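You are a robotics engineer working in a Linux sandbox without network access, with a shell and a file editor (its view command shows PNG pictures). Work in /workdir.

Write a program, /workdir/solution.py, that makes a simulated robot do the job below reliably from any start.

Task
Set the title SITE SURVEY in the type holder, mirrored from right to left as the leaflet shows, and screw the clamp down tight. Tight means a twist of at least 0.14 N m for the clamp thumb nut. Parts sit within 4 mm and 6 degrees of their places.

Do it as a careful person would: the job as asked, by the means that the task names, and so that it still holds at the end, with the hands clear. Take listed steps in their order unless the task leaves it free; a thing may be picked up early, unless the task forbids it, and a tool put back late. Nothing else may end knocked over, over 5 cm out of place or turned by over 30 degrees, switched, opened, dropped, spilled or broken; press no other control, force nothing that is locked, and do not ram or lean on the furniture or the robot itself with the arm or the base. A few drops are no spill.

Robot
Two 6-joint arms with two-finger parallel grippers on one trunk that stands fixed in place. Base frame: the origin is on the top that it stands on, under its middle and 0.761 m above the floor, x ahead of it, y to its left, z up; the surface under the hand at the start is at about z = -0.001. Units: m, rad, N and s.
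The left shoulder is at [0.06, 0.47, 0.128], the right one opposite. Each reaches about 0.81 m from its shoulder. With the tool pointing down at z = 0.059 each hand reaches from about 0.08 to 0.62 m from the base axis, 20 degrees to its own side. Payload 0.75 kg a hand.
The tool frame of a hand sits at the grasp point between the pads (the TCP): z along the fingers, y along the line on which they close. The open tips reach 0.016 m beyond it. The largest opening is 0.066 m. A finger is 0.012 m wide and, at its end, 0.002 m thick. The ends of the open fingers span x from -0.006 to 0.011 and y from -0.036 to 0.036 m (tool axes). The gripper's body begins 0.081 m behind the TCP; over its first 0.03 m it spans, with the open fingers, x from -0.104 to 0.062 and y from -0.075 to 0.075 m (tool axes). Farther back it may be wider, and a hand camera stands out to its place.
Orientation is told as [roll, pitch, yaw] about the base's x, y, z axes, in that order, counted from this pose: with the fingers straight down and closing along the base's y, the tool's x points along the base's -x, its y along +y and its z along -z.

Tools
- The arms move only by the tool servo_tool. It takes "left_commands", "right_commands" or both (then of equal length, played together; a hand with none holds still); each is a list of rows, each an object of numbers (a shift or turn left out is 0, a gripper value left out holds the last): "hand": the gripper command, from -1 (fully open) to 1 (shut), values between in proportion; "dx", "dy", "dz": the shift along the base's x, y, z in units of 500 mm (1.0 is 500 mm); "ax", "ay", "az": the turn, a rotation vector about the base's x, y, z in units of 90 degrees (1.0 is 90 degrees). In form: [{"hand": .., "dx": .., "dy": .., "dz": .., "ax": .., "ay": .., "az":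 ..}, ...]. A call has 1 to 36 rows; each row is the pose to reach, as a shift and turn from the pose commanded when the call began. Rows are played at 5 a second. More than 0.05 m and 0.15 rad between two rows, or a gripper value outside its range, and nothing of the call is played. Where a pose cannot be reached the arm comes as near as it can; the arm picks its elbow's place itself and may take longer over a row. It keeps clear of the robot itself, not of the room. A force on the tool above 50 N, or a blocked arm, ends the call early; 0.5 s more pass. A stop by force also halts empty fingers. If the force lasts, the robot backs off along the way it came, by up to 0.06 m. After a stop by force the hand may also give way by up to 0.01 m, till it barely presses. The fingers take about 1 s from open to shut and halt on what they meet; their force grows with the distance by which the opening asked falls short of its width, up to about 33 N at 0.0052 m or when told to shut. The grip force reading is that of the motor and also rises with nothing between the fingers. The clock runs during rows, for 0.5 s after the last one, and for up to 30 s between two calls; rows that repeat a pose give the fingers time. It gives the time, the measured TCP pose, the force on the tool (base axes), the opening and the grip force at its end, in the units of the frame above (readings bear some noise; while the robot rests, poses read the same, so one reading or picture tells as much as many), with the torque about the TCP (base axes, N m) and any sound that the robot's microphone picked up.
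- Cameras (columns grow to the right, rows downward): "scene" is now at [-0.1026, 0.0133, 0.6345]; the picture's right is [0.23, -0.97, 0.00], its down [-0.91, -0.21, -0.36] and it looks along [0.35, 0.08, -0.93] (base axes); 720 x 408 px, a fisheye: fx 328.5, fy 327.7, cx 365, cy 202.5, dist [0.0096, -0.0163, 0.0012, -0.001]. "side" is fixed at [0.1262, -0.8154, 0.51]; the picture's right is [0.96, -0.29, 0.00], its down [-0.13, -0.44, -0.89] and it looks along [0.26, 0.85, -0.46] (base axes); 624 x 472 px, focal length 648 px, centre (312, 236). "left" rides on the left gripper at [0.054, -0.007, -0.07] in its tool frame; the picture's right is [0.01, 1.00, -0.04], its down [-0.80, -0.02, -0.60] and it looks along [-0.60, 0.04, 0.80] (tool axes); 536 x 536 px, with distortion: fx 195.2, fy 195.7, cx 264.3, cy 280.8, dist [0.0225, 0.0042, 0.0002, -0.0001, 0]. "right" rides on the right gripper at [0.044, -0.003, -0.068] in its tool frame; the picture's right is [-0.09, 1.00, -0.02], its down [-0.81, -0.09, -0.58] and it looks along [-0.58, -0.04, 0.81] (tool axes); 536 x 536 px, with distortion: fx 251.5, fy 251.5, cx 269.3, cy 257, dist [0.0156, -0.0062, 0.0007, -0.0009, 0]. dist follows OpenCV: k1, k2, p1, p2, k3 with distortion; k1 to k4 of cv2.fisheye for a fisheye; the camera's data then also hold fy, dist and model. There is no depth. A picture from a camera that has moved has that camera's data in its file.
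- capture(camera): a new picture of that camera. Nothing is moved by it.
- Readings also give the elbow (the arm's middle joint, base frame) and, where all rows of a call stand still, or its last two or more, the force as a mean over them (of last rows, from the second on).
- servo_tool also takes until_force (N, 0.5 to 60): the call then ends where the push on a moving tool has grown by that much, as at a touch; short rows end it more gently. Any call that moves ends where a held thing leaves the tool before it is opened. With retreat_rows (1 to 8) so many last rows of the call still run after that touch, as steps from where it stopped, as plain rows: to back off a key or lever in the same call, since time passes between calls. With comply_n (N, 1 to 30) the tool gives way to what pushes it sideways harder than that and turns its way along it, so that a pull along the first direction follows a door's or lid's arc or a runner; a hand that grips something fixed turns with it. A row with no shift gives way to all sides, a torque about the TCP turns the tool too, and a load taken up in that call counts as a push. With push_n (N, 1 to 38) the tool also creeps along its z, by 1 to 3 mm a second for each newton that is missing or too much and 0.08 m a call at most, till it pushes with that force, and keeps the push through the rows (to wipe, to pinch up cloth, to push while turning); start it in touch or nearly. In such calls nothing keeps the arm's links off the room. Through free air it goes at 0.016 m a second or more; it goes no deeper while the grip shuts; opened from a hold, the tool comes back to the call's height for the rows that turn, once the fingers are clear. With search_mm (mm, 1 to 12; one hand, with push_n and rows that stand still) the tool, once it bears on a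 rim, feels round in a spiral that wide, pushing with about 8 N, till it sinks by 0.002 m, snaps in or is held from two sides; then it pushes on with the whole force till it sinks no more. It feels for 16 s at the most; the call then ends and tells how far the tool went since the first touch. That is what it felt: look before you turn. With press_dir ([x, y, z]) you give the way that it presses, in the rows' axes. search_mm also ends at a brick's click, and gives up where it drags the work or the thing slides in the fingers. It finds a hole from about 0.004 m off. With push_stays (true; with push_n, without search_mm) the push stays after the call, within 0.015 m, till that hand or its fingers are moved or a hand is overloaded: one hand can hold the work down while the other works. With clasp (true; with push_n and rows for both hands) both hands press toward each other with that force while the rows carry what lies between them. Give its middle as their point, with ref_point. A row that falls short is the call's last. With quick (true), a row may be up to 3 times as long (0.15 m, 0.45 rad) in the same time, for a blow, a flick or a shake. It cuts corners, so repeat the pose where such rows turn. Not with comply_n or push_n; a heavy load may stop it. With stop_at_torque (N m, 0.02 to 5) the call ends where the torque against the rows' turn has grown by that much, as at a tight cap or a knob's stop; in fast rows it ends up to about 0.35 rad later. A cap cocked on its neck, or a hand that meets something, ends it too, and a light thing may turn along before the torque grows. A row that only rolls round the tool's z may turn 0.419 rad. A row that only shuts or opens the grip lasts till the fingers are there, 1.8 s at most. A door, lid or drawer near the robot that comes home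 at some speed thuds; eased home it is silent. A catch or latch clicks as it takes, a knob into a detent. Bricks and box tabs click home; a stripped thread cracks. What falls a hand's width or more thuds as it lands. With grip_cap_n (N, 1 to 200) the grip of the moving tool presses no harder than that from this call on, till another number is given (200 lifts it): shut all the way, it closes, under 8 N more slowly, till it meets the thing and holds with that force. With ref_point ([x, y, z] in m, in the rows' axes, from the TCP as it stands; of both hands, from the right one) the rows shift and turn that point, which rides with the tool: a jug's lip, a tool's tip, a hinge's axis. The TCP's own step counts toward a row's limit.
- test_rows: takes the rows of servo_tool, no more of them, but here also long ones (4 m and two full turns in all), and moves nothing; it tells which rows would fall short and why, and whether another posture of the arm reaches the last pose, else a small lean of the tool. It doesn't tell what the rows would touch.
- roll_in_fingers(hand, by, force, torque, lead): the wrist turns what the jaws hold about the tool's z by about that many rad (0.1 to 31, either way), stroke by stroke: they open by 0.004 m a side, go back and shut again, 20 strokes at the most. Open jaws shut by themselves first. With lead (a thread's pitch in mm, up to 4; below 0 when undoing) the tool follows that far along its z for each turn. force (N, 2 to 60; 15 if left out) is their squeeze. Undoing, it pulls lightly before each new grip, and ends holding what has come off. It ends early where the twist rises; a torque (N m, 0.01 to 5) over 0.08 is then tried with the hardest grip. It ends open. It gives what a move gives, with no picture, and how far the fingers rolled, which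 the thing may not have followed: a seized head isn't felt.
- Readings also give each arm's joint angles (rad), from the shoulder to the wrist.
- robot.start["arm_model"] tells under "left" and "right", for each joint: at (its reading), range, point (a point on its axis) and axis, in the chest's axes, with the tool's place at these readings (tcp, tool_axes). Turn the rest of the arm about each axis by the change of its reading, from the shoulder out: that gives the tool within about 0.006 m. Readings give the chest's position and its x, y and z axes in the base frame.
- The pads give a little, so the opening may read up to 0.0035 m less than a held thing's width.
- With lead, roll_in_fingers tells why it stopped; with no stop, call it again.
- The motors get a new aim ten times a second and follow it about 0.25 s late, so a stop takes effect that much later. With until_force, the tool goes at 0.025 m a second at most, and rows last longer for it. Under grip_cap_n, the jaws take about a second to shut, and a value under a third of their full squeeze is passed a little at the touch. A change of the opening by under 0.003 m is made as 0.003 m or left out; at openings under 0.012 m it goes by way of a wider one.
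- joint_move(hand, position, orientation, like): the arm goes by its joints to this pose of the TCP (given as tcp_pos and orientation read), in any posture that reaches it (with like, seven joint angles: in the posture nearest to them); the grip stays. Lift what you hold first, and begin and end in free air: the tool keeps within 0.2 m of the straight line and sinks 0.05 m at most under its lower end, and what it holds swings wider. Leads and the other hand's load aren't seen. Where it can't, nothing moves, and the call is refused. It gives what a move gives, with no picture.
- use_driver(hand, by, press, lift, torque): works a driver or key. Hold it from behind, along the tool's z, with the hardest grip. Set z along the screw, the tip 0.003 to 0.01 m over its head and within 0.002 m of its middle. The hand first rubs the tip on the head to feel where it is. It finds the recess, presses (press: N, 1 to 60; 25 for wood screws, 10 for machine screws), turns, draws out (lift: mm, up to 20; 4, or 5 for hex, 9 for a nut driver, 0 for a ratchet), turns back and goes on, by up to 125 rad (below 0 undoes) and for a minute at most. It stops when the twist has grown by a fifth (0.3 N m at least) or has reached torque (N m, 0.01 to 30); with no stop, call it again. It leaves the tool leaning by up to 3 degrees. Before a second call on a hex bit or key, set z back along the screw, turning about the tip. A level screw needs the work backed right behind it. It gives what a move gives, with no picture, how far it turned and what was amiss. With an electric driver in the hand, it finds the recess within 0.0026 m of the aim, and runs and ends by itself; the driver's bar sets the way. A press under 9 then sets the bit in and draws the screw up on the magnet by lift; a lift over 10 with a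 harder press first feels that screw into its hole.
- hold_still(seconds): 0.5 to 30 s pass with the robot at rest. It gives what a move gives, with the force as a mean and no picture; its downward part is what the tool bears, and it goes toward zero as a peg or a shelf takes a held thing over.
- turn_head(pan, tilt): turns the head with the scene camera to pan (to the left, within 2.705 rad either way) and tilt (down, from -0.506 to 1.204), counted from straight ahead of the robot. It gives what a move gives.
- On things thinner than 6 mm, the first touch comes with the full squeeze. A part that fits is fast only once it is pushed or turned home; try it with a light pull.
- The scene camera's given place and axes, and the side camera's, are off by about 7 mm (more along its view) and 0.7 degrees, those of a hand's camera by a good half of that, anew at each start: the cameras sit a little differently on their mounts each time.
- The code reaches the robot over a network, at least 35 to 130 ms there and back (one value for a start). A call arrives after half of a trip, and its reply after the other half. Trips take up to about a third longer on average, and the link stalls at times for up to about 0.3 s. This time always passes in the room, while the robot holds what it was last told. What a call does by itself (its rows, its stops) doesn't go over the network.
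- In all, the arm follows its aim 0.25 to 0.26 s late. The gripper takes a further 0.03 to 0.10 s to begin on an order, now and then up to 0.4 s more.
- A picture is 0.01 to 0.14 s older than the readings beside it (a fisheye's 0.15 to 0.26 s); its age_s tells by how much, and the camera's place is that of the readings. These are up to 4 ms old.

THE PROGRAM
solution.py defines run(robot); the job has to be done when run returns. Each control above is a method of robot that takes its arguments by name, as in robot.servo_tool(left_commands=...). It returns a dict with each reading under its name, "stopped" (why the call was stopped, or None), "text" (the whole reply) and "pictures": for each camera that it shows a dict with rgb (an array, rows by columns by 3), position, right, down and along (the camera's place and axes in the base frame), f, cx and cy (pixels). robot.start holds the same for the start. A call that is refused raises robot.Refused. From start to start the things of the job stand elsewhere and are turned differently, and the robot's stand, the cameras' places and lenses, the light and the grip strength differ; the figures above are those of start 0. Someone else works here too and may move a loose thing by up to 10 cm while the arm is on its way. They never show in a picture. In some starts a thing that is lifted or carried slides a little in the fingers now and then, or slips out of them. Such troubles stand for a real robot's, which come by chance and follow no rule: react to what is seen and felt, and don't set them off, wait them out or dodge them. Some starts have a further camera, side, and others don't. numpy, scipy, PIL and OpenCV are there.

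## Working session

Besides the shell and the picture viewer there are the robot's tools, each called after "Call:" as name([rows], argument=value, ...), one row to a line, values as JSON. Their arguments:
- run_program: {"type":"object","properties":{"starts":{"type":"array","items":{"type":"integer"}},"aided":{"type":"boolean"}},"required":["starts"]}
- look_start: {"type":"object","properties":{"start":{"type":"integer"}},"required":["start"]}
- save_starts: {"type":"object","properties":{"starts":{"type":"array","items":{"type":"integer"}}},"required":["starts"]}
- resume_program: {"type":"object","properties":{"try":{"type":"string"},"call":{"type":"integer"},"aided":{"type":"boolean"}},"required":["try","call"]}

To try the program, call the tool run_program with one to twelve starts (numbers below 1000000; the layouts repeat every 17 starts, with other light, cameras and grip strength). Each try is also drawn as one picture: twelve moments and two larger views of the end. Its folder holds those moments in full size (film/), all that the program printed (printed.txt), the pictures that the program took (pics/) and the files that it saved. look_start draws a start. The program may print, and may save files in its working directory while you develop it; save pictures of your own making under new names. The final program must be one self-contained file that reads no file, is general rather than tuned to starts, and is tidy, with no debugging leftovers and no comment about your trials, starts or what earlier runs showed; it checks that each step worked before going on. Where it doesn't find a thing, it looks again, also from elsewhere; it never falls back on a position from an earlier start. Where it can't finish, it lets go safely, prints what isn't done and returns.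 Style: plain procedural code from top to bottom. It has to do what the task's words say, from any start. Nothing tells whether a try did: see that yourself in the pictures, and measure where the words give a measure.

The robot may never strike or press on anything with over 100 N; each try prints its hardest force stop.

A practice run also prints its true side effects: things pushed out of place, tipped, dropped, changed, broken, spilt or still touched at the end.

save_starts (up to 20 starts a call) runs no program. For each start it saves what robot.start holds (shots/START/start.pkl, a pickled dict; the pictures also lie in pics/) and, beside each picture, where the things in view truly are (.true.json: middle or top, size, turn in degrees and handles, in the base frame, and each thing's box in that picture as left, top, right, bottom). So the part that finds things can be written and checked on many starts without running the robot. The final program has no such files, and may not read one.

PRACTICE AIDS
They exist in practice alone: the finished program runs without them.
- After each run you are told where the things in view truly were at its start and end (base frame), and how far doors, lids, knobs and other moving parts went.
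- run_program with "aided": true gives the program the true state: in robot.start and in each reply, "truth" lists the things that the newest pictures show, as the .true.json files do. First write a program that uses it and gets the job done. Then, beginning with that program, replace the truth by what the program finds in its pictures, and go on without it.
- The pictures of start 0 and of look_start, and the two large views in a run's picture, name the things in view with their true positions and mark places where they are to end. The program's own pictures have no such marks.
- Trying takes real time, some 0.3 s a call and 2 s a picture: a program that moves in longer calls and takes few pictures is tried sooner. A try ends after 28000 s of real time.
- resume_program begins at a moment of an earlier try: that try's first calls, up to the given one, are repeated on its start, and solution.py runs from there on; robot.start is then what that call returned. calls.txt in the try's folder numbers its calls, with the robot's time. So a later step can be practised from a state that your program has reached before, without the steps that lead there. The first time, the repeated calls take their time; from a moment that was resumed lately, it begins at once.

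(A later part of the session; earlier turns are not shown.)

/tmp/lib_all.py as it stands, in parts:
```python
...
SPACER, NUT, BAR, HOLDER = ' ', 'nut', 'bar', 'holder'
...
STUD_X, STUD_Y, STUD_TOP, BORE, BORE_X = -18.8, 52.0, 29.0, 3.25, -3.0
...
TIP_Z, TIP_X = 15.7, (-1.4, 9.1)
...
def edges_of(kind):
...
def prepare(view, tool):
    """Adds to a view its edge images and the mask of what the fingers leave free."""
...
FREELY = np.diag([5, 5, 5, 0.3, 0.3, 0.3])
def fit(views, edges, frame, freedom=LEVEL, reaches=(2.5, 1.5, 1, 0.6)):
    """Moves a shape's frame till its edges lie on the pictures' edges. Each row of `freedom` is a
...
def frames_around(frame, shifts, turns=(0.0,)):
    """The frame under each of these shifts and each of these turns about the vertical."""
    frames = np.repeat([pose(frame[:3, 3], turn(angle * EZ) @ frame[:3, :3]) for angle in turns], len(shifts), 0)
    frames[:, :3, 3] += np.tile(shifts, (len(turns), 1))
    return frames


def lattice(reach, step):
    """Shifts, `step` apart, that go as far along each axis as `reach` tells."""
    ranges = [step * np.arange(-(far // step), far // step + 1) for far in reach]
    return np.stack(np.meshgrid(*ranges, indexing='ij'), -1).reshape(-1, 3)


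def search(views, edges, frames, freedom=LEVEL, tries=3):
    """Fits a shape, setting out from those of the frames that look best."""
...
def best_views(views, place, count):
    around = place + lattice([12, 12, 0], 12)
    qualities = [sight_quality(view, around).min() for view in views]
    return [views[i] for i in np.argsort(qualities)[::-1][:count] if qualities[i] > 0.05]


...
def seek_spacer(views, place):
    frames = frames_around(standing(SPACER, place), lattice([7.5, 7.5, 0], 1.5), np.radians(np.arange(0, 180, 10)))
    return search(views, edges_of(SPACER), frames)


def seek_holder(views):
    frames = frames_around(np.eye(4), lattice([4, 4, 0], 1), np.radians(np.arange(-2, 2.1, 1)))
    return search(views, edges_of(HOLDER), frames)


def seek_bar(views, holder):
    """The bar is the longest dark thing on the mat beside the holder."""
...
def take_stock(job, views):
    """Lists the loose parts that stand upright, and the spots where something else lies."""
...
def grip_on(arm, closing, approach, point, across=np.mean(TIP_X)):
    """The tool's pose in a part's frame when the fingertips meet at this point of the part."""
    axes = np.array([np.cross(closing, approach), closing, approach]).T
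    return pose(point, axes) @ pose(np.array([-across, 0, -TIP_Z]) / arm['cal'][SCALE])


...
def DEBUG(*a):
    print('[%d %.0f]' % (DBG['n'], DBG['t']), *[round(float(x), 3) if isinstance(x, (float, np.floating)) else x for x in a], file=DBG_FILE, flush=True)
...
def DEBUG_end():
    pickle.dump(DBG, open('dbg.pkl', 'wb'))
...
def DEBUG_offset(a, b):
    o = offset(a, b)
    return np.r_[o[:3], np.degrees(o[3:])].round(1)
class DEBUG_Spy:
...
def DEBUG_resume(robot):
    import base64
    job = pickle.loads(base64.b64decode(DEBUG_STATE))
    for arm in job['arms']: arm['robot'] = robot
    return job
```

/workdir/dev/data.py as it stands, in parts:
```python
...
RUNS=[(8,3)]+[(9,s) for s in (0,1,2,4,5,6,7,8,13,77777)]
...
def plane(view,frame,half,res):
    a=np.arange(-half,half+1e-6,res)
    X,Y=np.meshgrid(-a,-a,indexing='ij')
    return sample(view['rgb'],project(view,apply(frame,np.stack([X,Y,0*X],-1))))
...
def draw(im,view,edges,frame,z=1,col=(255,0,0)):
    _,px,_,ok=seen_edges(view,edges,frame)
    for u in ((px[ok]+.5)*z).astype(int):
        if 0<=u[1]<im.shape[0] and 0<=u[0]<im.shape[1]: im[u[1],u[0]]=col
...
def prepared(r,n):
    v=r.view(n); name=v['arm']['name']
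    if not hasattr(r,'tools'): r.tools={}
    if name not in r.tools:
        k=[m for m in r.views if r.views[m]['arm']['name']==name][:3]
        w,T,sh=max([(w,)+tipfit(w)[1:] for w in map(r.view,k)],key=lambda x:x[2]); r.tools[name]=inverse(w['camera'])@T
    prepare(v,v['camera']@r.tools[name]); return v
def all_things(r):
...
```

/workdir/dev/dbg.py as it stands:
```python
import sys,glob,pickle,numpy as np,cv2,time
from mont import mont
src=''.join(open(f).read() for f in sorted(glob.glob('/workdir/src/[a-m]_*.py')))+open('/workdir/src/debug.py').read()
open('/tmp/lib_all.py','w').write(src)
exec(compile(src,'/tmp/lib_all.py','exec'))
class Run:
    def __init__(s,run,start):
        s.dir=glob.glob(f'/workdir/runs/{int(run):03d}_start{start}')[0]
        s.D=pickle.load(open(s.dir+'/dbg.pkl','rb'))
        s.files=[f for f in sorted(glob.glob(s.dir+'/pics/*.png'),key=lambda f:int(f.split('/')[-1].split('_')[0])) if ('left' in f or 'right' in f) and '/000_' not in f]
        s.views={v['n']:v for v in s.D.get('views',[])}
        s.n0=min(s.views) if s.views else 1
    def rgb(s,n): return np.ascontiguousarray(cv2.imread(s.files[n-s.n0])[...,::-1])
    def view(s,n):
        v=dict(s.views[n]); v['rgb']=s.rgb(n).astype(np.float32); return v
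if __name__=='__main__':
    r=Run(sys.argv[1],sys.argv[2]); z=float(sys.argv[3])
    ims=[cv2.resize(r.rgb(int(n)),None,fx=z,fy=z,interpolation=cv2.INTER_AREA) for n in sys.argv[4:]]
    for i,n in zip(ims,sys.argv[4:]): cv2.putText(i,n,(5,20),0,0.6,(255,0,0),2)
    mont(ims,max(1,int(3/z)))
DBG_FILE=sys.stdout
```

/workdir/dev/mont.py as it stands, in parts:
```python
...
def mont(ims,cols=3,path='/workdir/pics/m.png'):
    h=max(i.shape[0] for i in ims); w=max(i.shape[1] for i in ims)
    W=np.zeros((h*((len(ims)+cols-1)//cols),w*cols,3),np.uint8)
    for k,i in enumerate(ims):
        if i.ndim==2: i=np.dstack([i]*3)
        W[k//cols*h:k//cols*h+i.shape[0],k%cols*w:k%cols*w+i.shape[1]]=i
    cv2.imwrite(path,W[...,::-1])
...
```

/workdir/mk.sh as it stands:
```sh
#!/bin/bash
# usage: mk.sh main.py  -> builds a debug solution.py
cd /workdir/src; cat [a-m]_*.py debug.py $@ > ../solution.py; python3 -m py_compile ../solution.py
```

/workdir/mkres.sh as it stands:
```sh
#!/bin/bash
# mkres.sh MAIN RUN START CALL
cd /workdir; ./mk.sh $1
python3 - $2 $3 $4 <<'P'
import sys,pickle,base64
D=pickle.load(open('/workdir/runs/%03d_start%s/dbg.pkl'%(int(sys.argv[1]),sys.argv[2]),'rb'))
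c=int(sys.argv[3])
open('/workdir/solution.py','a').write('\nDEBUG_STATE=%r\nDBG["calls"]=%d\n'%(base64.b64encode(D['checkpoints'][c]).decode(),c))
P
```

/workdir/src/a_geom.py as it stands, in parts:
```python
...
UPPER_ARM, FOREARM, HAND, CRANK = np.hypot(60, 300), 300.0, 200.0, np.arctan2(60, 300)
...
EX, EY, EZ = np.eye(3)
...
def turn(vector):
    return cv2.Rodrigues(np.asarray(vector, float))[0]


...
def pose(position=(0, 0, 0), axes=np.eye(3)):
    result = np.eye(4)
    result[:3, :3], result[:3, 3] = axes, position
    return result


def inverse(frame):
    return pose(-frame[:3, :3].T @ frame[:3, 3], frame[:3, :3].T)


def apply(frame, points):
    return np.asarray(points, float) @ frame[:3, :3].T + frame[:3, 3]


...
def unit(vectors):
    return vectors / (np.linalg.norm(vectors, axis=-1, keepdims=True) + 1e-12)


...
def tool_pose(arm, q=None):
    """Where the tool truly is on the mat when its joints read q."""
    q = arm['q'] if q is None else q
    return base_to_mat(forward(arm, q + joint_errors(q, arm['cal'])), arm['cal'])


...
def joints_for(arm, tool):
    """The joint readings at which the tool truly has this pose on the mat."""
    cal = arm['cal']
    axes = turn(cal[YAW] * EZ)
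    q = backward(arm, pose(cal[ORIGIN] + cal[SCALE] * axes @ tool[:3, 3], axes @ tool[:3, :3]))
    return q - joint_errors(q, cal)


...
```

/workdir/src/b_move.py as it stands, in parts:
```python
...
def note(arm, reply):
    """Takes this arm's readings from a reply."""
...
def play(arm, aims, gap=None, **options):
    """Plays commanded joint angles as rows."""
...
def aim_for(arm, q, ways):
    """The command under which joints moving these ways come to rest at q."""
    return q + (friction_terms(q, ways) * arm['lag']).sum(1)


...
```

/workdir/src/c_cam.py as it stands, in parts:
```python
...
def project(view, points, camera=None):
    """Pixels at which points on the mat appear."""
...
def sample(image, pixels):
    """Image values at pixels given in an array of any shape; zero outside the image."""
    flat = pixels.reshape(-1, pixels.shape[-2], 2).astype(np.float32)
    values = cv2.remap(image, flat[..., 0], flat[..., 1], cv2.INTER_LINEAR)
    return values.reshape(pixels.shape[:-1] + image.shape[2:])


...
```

```bash
cd /workdir && W=200 ./lg 17 0 | grep -v ' open'; grep chi runs/017_start0/log.txt
```

```text
[1 143] back nut 29.669 0.82 [([0.358, 0.075, 0.035], -178.0)] holder [0.6 -0.3 0 0 0 -0.]
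[1 143] back q6 2.586 tq -0.07 f [-0.7, 1.7, -0.7] lag [2 -20 -16 -4 5 11.] nut in tool [4 0.4 18.9] gap 29.3 0.0
[1 145] grip q6 2.59 tq -0.01 f [4.8, -6.2, 1.6] lag [0 -22 -7 0 1 -4.] nut in tool [3.9 0.1 18.9] gap 20.8 18.8
[1 145] checkpoint 115
[1 148] stroke q6 -2.595 tq 0.13 f [5.6, -9.4, 1.3] lag [1 -25 -7 0 2 -14.] nut in tool [3.6 0.2 18.1] gap 20.8 18.8
[2 152] back nut 28.976 0.794 [([0.358, 0.075, 0.034], -115.0)] holder [0.5 -0.3 0 0 0 -0.1]
[2 152] back q6 2.586 tq -0.09 f [3.0, -4.0, -1.8] lag [1 -26 -13 1 5 12.] nut in tool [5.2 -0.2 17.3] gap 29.7 0.0
[2 154] grip q6 2.597 tq -0.03 f [5.0, -6.9, 1.5] lag [0 -21 -13 1 8 -3.] nut in tool [3.7 0.3 19.5] gap 20.3 17.9
[2 154] checkpoint 121
[2 155] step q6 2.362 tq 0.15 f [0.1, -0.8, -0.1] lag [1 -15 -20 -3 16 -13.] nut in tool [3.9 -0.2 19.4] gap 20.3 18.1
[2 156] step q6 2.11 tq 0.15 f [-2.9, 3.6, 0.3] lag [1 -17 -18 -4 10 -10.] nut in tool [4.2 -0.9 19.1] gap 20.0 18.7
[2 157] step q6 1.861 tq 0.14 f [-3.7, 4.7, 0.2] lag [1 -16 -18 -3 8 -10.] nut in tool [4.1 -1.3 19.5] gap 20.0 17.8
[2 157] step q6 1.608 tq 0.13 f [-3.9, 6.6, -0.2] lag [1 -17 -16 -3 6 -7.] nut in tool [3.6 -1.3 19.3] gap 20.0 18.3
[2 158] step q6 1.361 tq 0.12 f [-2.1, 2.4, -0.4] lag [2 -18 -14 -5 4 -10.] nut in tool [3.5 -1.3 19.4] gap 20.0 18.0
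[2 159] step q6 1.115 tq 0.13 f [-0.8, 2.9, -2.1] lag [0 -18 -15 -1 3 -15.] nut in tool [3.1 -1.5 19.4] gap 20.0 18.1
[2 160] step q6 0.865 tq 0.05 f [-2.7, 2.2, -1.3] lag [-1 -17 -17 2 5 -15.] nut in tool [2.6 -1.1 19.] gap 20.0 18.0
[2 160] step q6 0.608 tq 0.1 f [-3.5, 5.3, 0.9] lag [-1 -19 -13 1 2 -9.] nut in tool [2.6 -0.8 19.3] gap 20.0 17.9
[2 161] step q6 0.356 tq 0.09 f [-2.3, 3.1, -0.1] lag [0 -18 -14 0 2 -9.] nut in tool [2.3 -0.6 19.4] gap 20.0 18.3
[2 162] step q6 0.109 tq 0.08 f [-4.0, 4.0, 0.0] lag [-1 -19 -13 3 1 -14.] nut in tool [2.2 -0.4 19.2] gap 20.0 18.0
[2 163] step q6 -0.146 tq 0.09 f [-4.4, 5.3, -0.3] lag [-1 -18 -14 3 1 -10.] nut in tool [2 0 19.3] gap 20.0 18.1
[2 164] step q6 -0.397 tq 0.06 f [-2.3, 3.1, -0.7] lag [-1 -18 -15 3 2 -10.] nut in tool [2.2 0.5 19.3] gap 20.0 18.3
[2 164] step q6 -0.643 tq 0.09 f [-3.9, 5.6, 0.2] lag [0 -19 -13 4 1 -16.] nut in tool [2.2 0.6 19.] gap 20.0 17.8
[2 165] step q6 -0.897 tq 0.11 f [-1.2, 0.4, -0.3] lag [0 -18 -14 4 4 -13.] nut in tool [2.7 0.8 19.3] gap 20.0 18.0
[2 166] step q6 -1.153 tq 0.1 f [2.1, -0.8, -0.3] lag [0 -19 -13 3 2 -8.] nut in tool [2.8 0.9 19.2] gap 20.0 17.8
[2 167] step q6 -1.401 tq 0.05 f [0.6, -1.5, 0.2] lag [0 -18 -15 4 5 -10.] nut in tool [3 1.2 19.1] gap 20.0 18.0
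[2 167] step q6 -1.653 tq 0.08 f [1.2, -1.6, -0.4] lag [1 -18 -15 2 7 -9.] nut in tool [3.4 1.2 18.9] gap 20.0 18.4
[2 168] step q6 -1.9 tq 0.06 f [1.1, -0.7, -0.2] lag [1 -19 -14 0 7 -11.] nut in tool [3.7 1 18.7] gap 20.0 17.7
[2 169] step q6 -2.15 tq 0.09 f [-1.7, 3.2, 0.7] lag [2 -20 -13 -2 5 -10.] nut in tool [4.1 1 18.9] gap 20.0 17.6
[2 170] step q6 -2.397 tq 0.13 f [1.8, -1.3, 0.2] lag [1 -19 -14 0 6 -12.] nut in tool [4.3 1.2 18.9] gap 20.0 18.2
[2 171] step q6 -2.648 tq 0.12 f [-1.0, 0.7, -0.2] lag [1 -18 -16 -2 7 -10.] nut in tool [5 0.5 18.8] gap 20.0 17.4
[3 175] back nut 29.684 0.648 [([0.357, 0.076, 0.033], -53.0)] holder [-0.4 0.7 0 0 0 0.]
[3 175] back q6 2.587 tq -0.12 f [-0.4, 1.5, -1.8] lag [1 -20 -14 1 6 11.] nut in tool [5.1 0.1 18.2] gap 30.0 0.0
[3 178] grip q6 2.597 tq -0.02 f [1.9, -3.6, 0.5] lag [0 -21 -8 0 1 -2.] nut in tool [4.4 -0.6 20.5] gap 20.0 18.2
[3 178] checkpoint 147
[3 181] stroke q6 -2.592 tq 0.15 f [1.9, -1.8, -0.7] lag [1 -19 -9 1 2 -16.] nut in tool [4 0.6 19.8] gap 20.0 17.5
[4 185] back nut 28.529 0.663 [([0.357, 0.075, 0.032], 9.0)] holder [-0.3 0.4 0 0 0 0.]
[4 185] back q6 2.587 tq -0.12 f [-1.0, 2.4, -2.2] lag [0 -20 -11 3 -4 12.] nut in tool [6.2 -0.9 20.6] gap 30.0 0.0
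[4 187] grip q6 2.602 tq 0.0 f [2.8, -3.7, 0.2] lag [1 -22 -6 -5 1 -2.] nut in tool [3.2 -0.3 20.1] gap 20.8 18.3
[4 187] checkpoint 153
[4 188] step q6 2.365 tq 0.27 f [4.0, -6.6, 0.3] lag [1 -18 -10 -3 5 -15.] nut in tool [3.5 -0.3 20.1] gap 20.8 18.2
[4 189] step q6 2.105 tq 0.15 f [2.3, -2.7, 0.3] lag [1 -18 -10 -3 1 -4.] nut in tool [4.1 -0.7 20.2] gap 19.8 18.1
[4 190] step q6 1.874 tq 0.43 f [1.7, -3.9, 0.7] lag [1 -18 -12 -5 4 -23.] nut in tool [3.7 -0.8 19.9] gap 19.5 17.0
[4 190] step q6 1.619 tq 0.41 f [2.9, -6.7, 1.8] lag [1 -18 -10 -5 2 -18.] nut in tool [3.4 -0.7 20.] gap 20.8 20.9
[4 192] step q6 1.359 tq 0.16 f [1.8, -3.2, -0.2] lag [1 -18 -11 -4 1 -8.] nut in tool [3.4 -0.9 20.] gap 20.8 18.0
[4 193] step q6 1.11 tq 0.08 f [-0.7, 0.5, 0.0] lag [2 -18 -12 -2 3 -9.] nut in tool [4 -1 20.] gap 19.5 19.7
[4 194] step q6 0.859 tq 0.31 f [-1.0, 0.4, 0.7] lag [2 -18 -10 -4 -2 -9.] nut in tool [3.1 -1.1 20.2] gap 20.3 18.5
[4 196] step q6 0.606 tq 0.21 f [2.2, -0.9, -0.5] lag [2 -18 -12 -1 4 -7.] nut in tool [3.8 -0.9 19.9] gap 20.8 18.0
[4 197] step q6 0.362 tq 0.19 f [-0.4, 0.4, 0.4] lag [2 -18 -11 -1 0 -15.] nut in tool [2.9 -1.1 20.] gap 20.3 16.3
[4 197] step q6 0.12 tq 0.37 f [3.8, -6.1, 1.4] lag [2 -19 -10 2 4 -24.] nut in tool [4.1 -0.9 19.9] gap 20.0 18.4
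[4 199] step q6 -0.144 tq 0.24 f [2.5, -4.3, -0.4] lag [2 -19 -10 0 5 -12.] nut in tool [3.9 -0.7 20.] gap 20.8 18.1
[4 199] step q6 -0.392 tq 0.15 f [0.2, -0.5, -0.8] lag [2 -18 -11 0 4 -15.] nut in tool [3.2 -0.3 19.8] gap 20.5 17.2
[4 200] step q6 -0.639 tq 0.41 f [-1.5, 1.1, -0.4] lag [3 -18 -11 -2 2 -20.] nut in tool [2.6 0 19.9] gap 20.0 17.8
[4 201] step q6 -0.891 tq 0.35 f [-3.7, 5.2, 0.8] lag [2 -18 -12 1 1 -19.] nut in tool [2.3 0.4 20.] gap 20.8 20.8
[4 202] step q6 -1.156 tq 0.12 f [2.1, -2.3, 0.0] lag [3 -18 -12 1 1 -4.] nut in tool [2 0.6 20.] gap 20.5 20.0
[4 203] step q6 -1.389 tq 0.36 f [-0.9, 1.5, 0.3] lag [4 -18 -11 0 0 -22.] nut in tool [2 0.9 20.] gap 19.8 17.4
[4 204] step q6 -1.649 tq 0.29 f [-2.0, 3.6, -0.1] lag [4 -18 -10 0 2 -12.] nut in tool [2.3 1 20.] gap 20.8 18.9
[4 205] step q6 -1.894 tq 0.25 f [-3.3, 5.5, -0.1] lag [4 -18 -11 -1 3 -17.] nut in tool [2.8 1.1 20.] gap 20.8 19.5
[4 206] step q6 -2.141 tq 0.29 f [3.4, -3.9, -0.6] lag [3 -18 -10 1 5 -19.] nut in tool [2.6 0.9 20.2] gap 19.8 16.3
[4 207] step q6 -2.393 tq 0.3 f [-0.5, 1.8, 0.6] lag [2 -18 -11 0 3 -16.] nut in tool [3.7 1.1 19.9] gap 20.5 18.7
[4 208] step q6 -2.634 tq 0.33 f [4.3, -6.1, 0.7] lag [3 -18 -9 0 4 -23.] nut in tool [3.2 1.1 20.3] gap 20.8 19.8
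[5 212] back nut 28.684 0.84 [([0.358, 0.076, 0.032], -18.0)] holder [-0.2 0.4 0 0 0 -0.4]
[5 212] back q6 2.589 tq -0.11 f [0.9, -1.2, -1.0] lag [0 -19 -11 3 5 9.] nut in tool [4.6 0.2 19.8] gap 29.7 0.0
[5 214] grip q6 2.594 tq 0.13 f [3.8, -6.4, 0.6] lag [1 -22 -9 -1 6 -4.] nut in tool [4.4 0.3 19.] gap 19.5 18.9
[5 214] checkpoint 178
[5 215] step q6 2.365 tq 0.35 f [2.0, -2.8, 1.0] lag [2 -19 -13 -1 7 -16.] nut in tool [4.7 0 18.9] gap 20.3 19.7
[5 216] step q6 2.114 tq 0.29 f [2.0, -4.0, -0.2] lag [4 -19 -13 -4 4 -14.] nut in tool [5.5 -0.5 18.9] gap 21.0 20.6
[5 217] step q6 1.864 tq 0.15 f [3.7, -4.5, 0.1] lag [4 -19 -13 -1 4 -13.] nut in tool [6 -0.6 18.8] gap 20.0 18.2
[5 217] step q6 1.623 tq 0.44 f [1.1, 0.2, -0.6] lag [7 -18 -15 -1 6 -22.] nut in tool [7 -0.9 18.9] gap 20.3 19.5
[5 218] step q6 1.373 tq 0.35 f [0.5, 0.5, -0.1] lag [9 -18 -14 2 8 -21.] nut in tool [8.6 -1.1 19.] gap 21.0 21.1
[5 219] step q6 1.116 tq 0.23 f [2.9, -3.1, -0.1] lag [10 -19 -13 3 16 -15.] nut in tool [9.7 -0.9 18.9] gap 19.8 16.7
[5 220] step q6 0.874 tq 0.38 f [-1.6, 2.6, 0.3] lag [8 -19 -12 -1 11 -24.] nut in tool [7.3 -1.6 19.1] gap 19.5 19.6
[5 220] step q6 0.616 tq 0.2 f [0.7, -1.5, -0.2] lag [8 -18 -14 3 12 -17.] nut in tool [6.9 -3.1 19.1] gap 19.8 19.9
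[5 222] step q6 0.357 tq 0.22 f [3.7, -2.1, 0.5] lag [6 -18 -13 2 15 -10.] nut in tool [6.3 -2.3 19.2] gap 18.0 17.6
[5 224] REPLY stopped in row 1 (left hand): the held thing left the tool; the commanded pose is now the measured one ['stopped in row 1 (left hand): the held thing left the tool; the commanded pose is
[1 143] grid chi 0.1 6.3
[1 143] grid chi 3 0.091
[2 152] grid chi 0.1 0.127
[3 175] grid chi 0.1 0.175
[4 185] grid chi 0.1 0.249
[5 212] grid chi 0.1 0.034
```

```bash
cd /workdir && cat > src/x_t3.py <<'E'
def run(robot):
    try:
        job = DEBUG_resume(DEBUG_Spy(robot))
        arm = job['arms'][0]
        nut = job['holder'] @ pose([STUD_X - 0.3, STUD_Y + 0.4, 28.5])
        way = -arm['side']
        def info(tag):
            r = arm['reply']
            DEBUG(tag, 'q6', arm['q'][5], 'tq', r['left_torque'][2], 'lag', (1000 * (arm['aim'] - arm['q'])).round()[5], 'nut in tool', apply(inverse(tool_pose(arm)), nut[:3, 3]).round(1), 'gap', arm['gap'], r['left_grasp_force'])
        def on_nut(roll, depth=6):
            grip = grip_on(arm, EY, unit(np.array([np.mean(TIP_X), 0, -HAND - TIP_Z])), (10 - depth) * EZ)
            yaw = way * (joints_for(arm, nut @ grip)[5] - roll)
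            return nut @ pose(axes=turn(yaw * EZ)) @ grip
        def roll_to(roll, depth=6):
            rolls = np.linspace(arm['q'][5], roll, int(abs(roll - arm['q'][5]) / 0.4) + 2)[1:]
            play(arm, [aim_for(arm, joints_for(arm, on_nut(r, depth)), np.zeros(6)) for r in rolls], quick=True)
        play(arm, [arm['aim']], gap=0, grip_cap_n=200); info('grip')
        play(arm, [arm['aim']] * 5, gap=0); info('grip')
        for roll in np.arange(-2.55, -1.3, 0.1):
            roll_to(way * roll, 6.5); info('step')
            tq = []
            for i in range(3):
                play(arm, [arm['aim']] * 4); tq.append(arm['reply']['left_torque'][2])
            for i in range(2):
                note(arm, robot.hold_still(seconds=1)); tq.append(arm['reply']['left_torque'][2])
            r = robot.capture(camera='left')
            DEBUG('   ', tq, r.get('left_torque'), [t['yaw'] for t in r['truth'] if 'nut' in t['name'] and t['centre'][2] > 0.025])
        DEBUG(arm['reply']['text'])
    finally:
        DEBUG_end()
E
./mkres.sh x_t3.py 17 0 153
```

```text
(no output)
```

Call:
resume_program(try="017_start0", call=153, aided=true)

```text
start 0: the program ran to its end; ended at 294 s after 93 calls; force stops 0; side effects: title nut0 is still touched; picture: runs/018_start0/film.png
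truly, at the start (base frame, m): brass s letter middle [0.383, -0.282, 0.016], turned 154.0 degrees; brass i letter middle [0.362, 0.159, 0.016], turned 36.0 degrees; brass t letter middle [0.437, 0.267, 0.016], turned 73.0 degrees; brass e letter middle [0.226, 0.098, 0.016], turned -64.0 degrees; word spacer middle [0.221, 0.199, 0.014], turned 101.0 degrees; brass s letter middle [0.261, -0.182, 0.016], turned -6.0 degrees; brass u letter middle [0.317, -0.001, 0.016], turned 112.0 degrees; brass r letter middle [0.494, -0.171, 0.016], turned -120.0 degrees; brass v letter middle [0.233, 0.249, 0.016], turned -53.0 degrees; brass e letter middle [0.442, -0.14, 0.016], turned -171.0 degrees; brass y letter middle [0.342, 0.238, 0.016], turned -144.0 degrees; type clamp bar middle [0.269, 0.012, 0.015], turned 91.0 degrees; clamp thumb nut middle [0.271, 0.282, 0.015], turned 47.0 degrees; clamp thumb nut middle [0.458, -0.309, 0.015], turned -178.0 degrees; type holder middle [0.429, 0.025, 0.019], turned -87.0 degrees; type job board middle [0.381, 0.023, 0.005], turned -87.0 degrees
truly, at the end (base frame, m): brass s letter middle [0.381, -0.28, 0.016], turned 154.0 degrees; brass i letter middle [0.36, 0.161, 0.016], turned 36.0 degrees; brass t letter middle [0.436, 0.269, 0.016], turned 73.0 degrees; brass e letter middle [0.224, 0.1, 0.016], turned -64.0 degrees; word spacer middle [0.219, 0.201, 0.014], turned 101.0 degrees; brass s letter middle [0.26, -0.18, 0.016], turned -6.0 degrees; brass u letter middle [0.316, 0.001, 0.016], turned 112.0 degrees; brass r letter middle [0.492, -0.169, 0.016], turned -120.0 degrees; brass v letter middle [0.232, 0.251, 0.016], turned -53.0 degrees; brass e letter middle [0.44, -0.138, 0.016], turned -171.0 degrees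; brass y letter middle [0.34, 0.24, 0.016], turned -144.0 degrees; type clamp bar middle [0.363, 0.024, 0.019], turned -87.0 degrees; clamp thumb nut middle [0.358, 0.076, 0.032], turned -24.0 degrees; clamp thumb nut middle [0.456, -0.307, 0.015], turned -178.0 degrees; type holder middle [0.427, 0.028, 0.019], turned -87.0 degrees; type job board middle [0.379, 0.025, 0.005], turned -87.0 degrees
```

```bash
cd /workdir && W=200 ./lg 18 0
```

```text
[0 188] grip q6 2.602 tq -0.02 lag -2.0 nut in tool [3 -0.1 20.3] gap 20.5 32.6
[0 189] grip q6 2.602 tq -0.02 lag -2.0 nut in tool [3.1 -0.1 20.3] gap 20.5 32.2
[0 190] step q6 2.558 tq 0.2 lag -10.0 nut in tool [3.1 -0.1 20.3] gap 20.5 32.0
[0 197] [0.15, 0.15, 0.14, 0.15, 0.16] None [6.0]
[0 198] step q6 2.463 tq 0.26 lag -14.0 nut in tool [3 -0.1 20.2] gap 20.5 31.7
[0 206] [0.21, 0.18, 0.16, 0.14, 0.13] None [1.0]
[0 206] step q6 2.365 tq 0.33 lag -15.0 nut in tool [3.1 0.2 20.1] gap 20.5 32.0
[0 214] [0.2, 0.17, 0.18, 0.2, 0.18] None [-5.0]
[0 214] step q6 2.266 tq 0.44 lag -16.0 nut in tool [3.2 0.1 20.1] gap 20.5 32.2
[0 222] [0.29, 0.21, 0.21, 0.21, 0.2] None [-10.0]
[0 222] step q6 2.169 tq 0.4 lag -19.0 nut in tool [4 0.1 20.3] gap 20.5 31.6
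[0 230] [0.31, 0.23, 0.19, 0.2, 0.16] None [-11.0]
[0 230] step q6 2.062 tq 0.27 lag -11.0 nut in tool [4.1 0.1 20.3] gap 20.0 30.1
[0 238] [0.2, 0.21, 0.18, 0.15, 0.11] None [-11.0]
[0 238] step q6 1.961 tq 0.21 lag -10.0 nut in tool [4 0 20.2] gap 19.5 28.7
[0 246] [0.16, 0.13, 0.1, 0.05, 0.05] None [-11.0]
[0 246] step q6 1.872 tq 0.48 lag -21.0 nut in tool [3.9 -0.1 20.2] gap 19.2 28.4
[0 254] [0.29, 0.24, 0.24, 0.25, 0.24] None [-12.0]
[0 255] step q6 1.771 tq 0.53 lag -20.0 nut in tool [4.1 -0.2 20.1] gap 19.5 28.3
[0 262] [0.32, 0.28, 0.24, 0.27, 0.27] None [-17.0]
[0 263] step q6 1.678 tq 0.68 lag -27.0 nut in tool [4.2 -0.5 20.] gap 19.5 28.5
[0 270] [0.35, 0.31, 0.28, 0.27, 0.26] None [-21.0]
[0 271] step q6 1.579 tq 0.63 lag -28.0 nut in tool [5.3 0.1 19.9] gap 19.8 30.2
[0 278] [0.4, 0.3, 0.24, 0.28, 0.27] None [-23.0]
[0 279] step q6 1.476 tq 0.64 lag -25.0 nut in tool [5.4 0 19.9] gap 20.3 30.8
[0 286] [0.35, 0.28, 0.26, 0.29, 0.26] None [-24.0]
[0 287] step q6 1.378 tq 0.57 lag -26.0 nut in tool [5.6 -0.6 20.1] gap 20.5 32.3
[0 294] [0.41, 0.29, 0.28, 0.28, 0.24] None [-24.0]
[0 294] time: 294.1
left_tcp_pos: [0.3587, 0.0702, 0.0531]
left_orientation: [-0.035, -0.059, 0.396]
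left_contact_force: [1.7, -3.0, 0.7]
left_mean force: [2.66, -3.24, -0.12]
left_torque: [-0.09, 0.03, 0.24]
left_finger_gap: 0.0205
left_grasp_force: 31.9
left_joint angles: [0.949, 0.548, 0.0, 1.367, -0.054, 1.182, 1.363]
left_elbow: [0.1812, 0.3021, 0.3529]
right_tcp_pos: [0.3022, -0.4405, 0.2327]
right_orientation: [0.0, -0.016, -0.002]
right_contact_force: [0.5, 1.4, -3.2]
right_mean force: [0.33, 1.25, -3.82]
right_torque: [-0.03, -0.08, -0.1]
right_finger_gap: 0.066
right_grasp_force: 0.1
right_joint angles: [0.122, -0.389, 0.0, 1.946, -0.002, 1.571, 0.122]
right_elbow: [0.0018, -0.477, 0.4281]
chest position: [0.0001, -0.0003, 0.1281]
chest axes: [[1.0, 0.0, 0.0], [0.0, 1.0, 0.0], [0.0, 0.0, 1.0]]
head pan, tilt: [0.002, 0.949]
```

```bash
cd /workdir/dev && cat > t21.py <<'E'
from data import *
ims=[]
for run,ns in ((16,range(1,7)),(17,range(1,6))):
    r=Run(run,0)
    print(len(r.files),[f.split('/')[-1] for f in r.files[:3]])
    r.files=r.files[-len(r.views):]
    for n in ns:
        v=r.view(n); prepare(v,v['tool'])
        H,sh=fit([v],edges_of(HOLDER),np.eye(4))
        N=H@pose([STUD_X,STUD_Y,30])
        A,sa=search([v],edges_of(NUT),frames_around(N,lattice([0,0,5],1)),FREELY[2:3],1)
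        B,sb=fit([v],edges_of(NUT),A,FREELY[:3])
        print(run,n,DEBUG_offset(np.eye(4),H),round(sh,2),A[2,3].round(2),round(sa,2),(B-N)[:2,3],B[2,3].round(2),round(sb,2))
        if run==17 and n in (2,3,5):
            im=cv2.resize(v['rgb'].astype(np.uint8),None,fx=2,fy=2,interpolation=cv2.INTER_CUBIC); draw(im,v,edges_of(HOLDER),H,2); draw(im,v,edges_of(NUT),A,2); ims.append(im[200:700,280:780])
mont(ims,3)
E
python3 t21.py
```

```text
9 ['092_left.png', '097_left.png', '109_left.png']
16 1 [ 0.3  0.   0.   0.   0.  -0.2] 0.6 33.1 0.78 [-0.27 -0.39] 33.66 0.89
16 2 [ 0.4 -0.1  0.   0.   0.  -0.1] 0.59 32.36 0.73 [-0.23 -0.8 ] 33.45 0.85
16 3 [ 0.5 -0.3  0.   0.   0.  -0.1] 0.57 31.84 0.75 [-0.25 -0.61] 32.61 0.86
16 4 [ 0.5 -0.2  0.   0.   0.  -0.1] 0.58 30.78 0.75 [-0.23 -0.69] 31.72 0.86
16 5 [ 0.5 -0.3  0.   0.   0.  -0. ] 0.58 30.15 0.77 [-0.22 -0.61] 30.98 0.86
16 6 [ 0.5 -0.2  0.   0.   0.   0.1] 0.59 29.25 0.81 [-0.09 -0.58] 30.04 0.85
5 ['137_left.png', '143_left.png', '171_left.png']
17 1 [ 0.5 -0.4  0.   0.   0.  -0. ] 0.57 30.19 0.76 [-0.28 -0.52] 30.9 0.87
17 2 [ 0.5 -0.3  0.   0.   0.  -0.1] 0.55 29.35 0.74 [-0.24 -0.52] 30.09 0.84
17 3 [-0.5  0.6  0.   0.   0.   0. ] 0.6 28.59 0.79 [-0.19 -0.35] 29.12 0.84
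17 4 [-0.3  0.3  0.   0.   0.   0. ] 0.58 27.74 0.76 [-0.15 -0.5 ] 28.51 0.82
17 5 [-0.2  0.3  0.   0.   0.  -0.4] 0.58 27.88 0.8 [-0.08 -0.62] 28.79 0.84
```

View /workdir/pics/m.png

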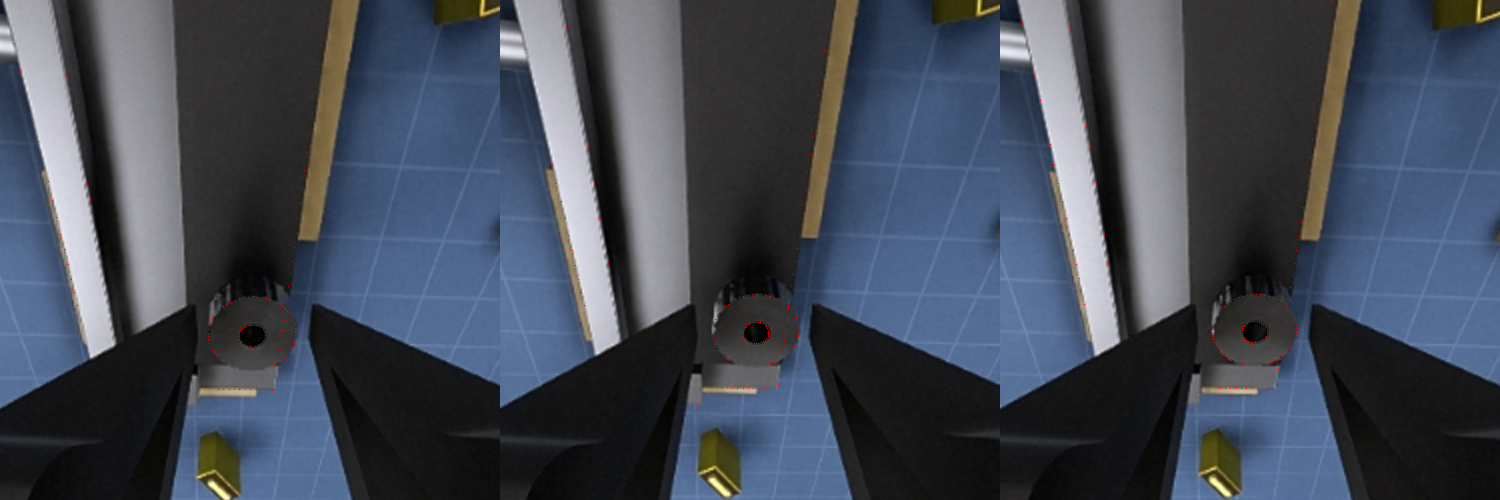

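```bash
cd /workdir/dev && cat > t22.py <<'E'
from data import *
rows=[]
for run,s in RUNS:
    r=Run(run,s); V=[prepared(r,n) for n in r.views if r.views[n].get('survey')]; TH=all_things(r)
    job={'set':[{'kind':SPACER,'frame':pose([900,0,0])}]}; job['holder'],_=seek_holder(best_views(V,np.zeros(3),4)); job['bar'],_=seek_bar(V,job['holder'])
    import dbg; dbg.DBG_FILE=open('/dev/null','w')
    take_stock(job,V)
    print('\n==',s,len(V),len(job['parts']),len(job['strays']),end=': ')
    ims=[]
    for p in job['strays']:
        vs=best_views(V,p,3); F,sh=seek_spacer(vs,p)
        i=int(np.argmin([np.linalg.norm(T[:2,3]-p[:2]) for _,T,_ in TH])); d=np.linalg.norm(TH[i][1][:2,3]-p[:2])
        top=apply(F,lattice([8,3,0],1)+[0,0,9.4]); c=sample(vs[0]['rgb'],project(vs[0],top))
        if sh>0.6 or d<15: print(f'{TH[i][0] if d<15 else "-"!r}{p[:2].astype(int)} {sh:.2f} sd{c.std(0).mean():.0f} {c.mean(0).round().astype(int)}',end=' | ')
        im=plane(vs[0],pose(p),22,0.7).astype(np.uint8).copy(); cv2.putText(im,'%d'%(100*sh),(0,10),0,0.35,(255,0,0),1); ims.append(im)
    ims=(ims+[0*ims[0]]*22)[:22]; rows.append(np.hstack(ims))
cv2.imwrite('/workdir/pics/m.png',np.vstack(rows)[...,::-1])
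E
python3 t22.py
```

```text
== 3 12 13 19: 'Y'[-194   98] 0.51 sd2 [146 114  21] | '-'[-166  340] 0.69 sd52 [83 86 83] | ' '[ 96 236] 0.88 sd2 [137 145 144] | 
== 0 12 14 28: '-'[-162  328] 0.86 sd49 [111 109 110] | ' '[-152  188] 0.85 sd1 [104 103 106] | 
== 1 6 8 12: '-'[-164  348] 0.76 sd40 [ 97 101 100] | '-'[-164  370] 0.69 sd48 [51 53 53] | ' '[116 148] 0.83 sd2 [179 191 194] | 
== 2 12 13 11: 'U'[-178  -28] 0.33 sd57 [119 103  78] | '-'[-164  340] 0.64 sd53 [101  94  99] | ' '[-150  170] 0.84 sd2 [108  99 101] | 
== 4 12 13 17: 'E'[-196   58] 0.46 sd41 [149 136  97] | ' '[ 76 196] 0.87 sd1 [108 109 114] | 
== 5 12 14 14: ' '[-190  222] 0.84 sd2 [80 83 83] | 
== 6 6 8 8: ' '[-182  194] 0.73 sd1 [106  95  89] | 
== 7 12 14 23: '-'[-164  370] 0.67 sd44 [56 56 55] | ' '[122 214] 0.89 sd3 [123 128 128] | 
== 8 12 14 25: ' '[-196  150] 0.74 sd1 [88 95 88] | '-'[-164  340] 0.63 sd50 [109 115 106] | 
== 13 6 4 10: 'I'[-184  214] 0.39 sd1 [162 131  25] | 'R'[-110 -134] 0.54 sd28 [78 67 30] | ' '[ 92 210] 0.84 sd1 [141 139 145] | 
== 77777 12 13 16: 'U'[-194  -20] 0.51 sd2 [176 136  46] | '-'[-164  342] 0.65 sd50 [94 93 93] | ' '[-152  172] 0.76 sd2 [104 104 103] | 
```

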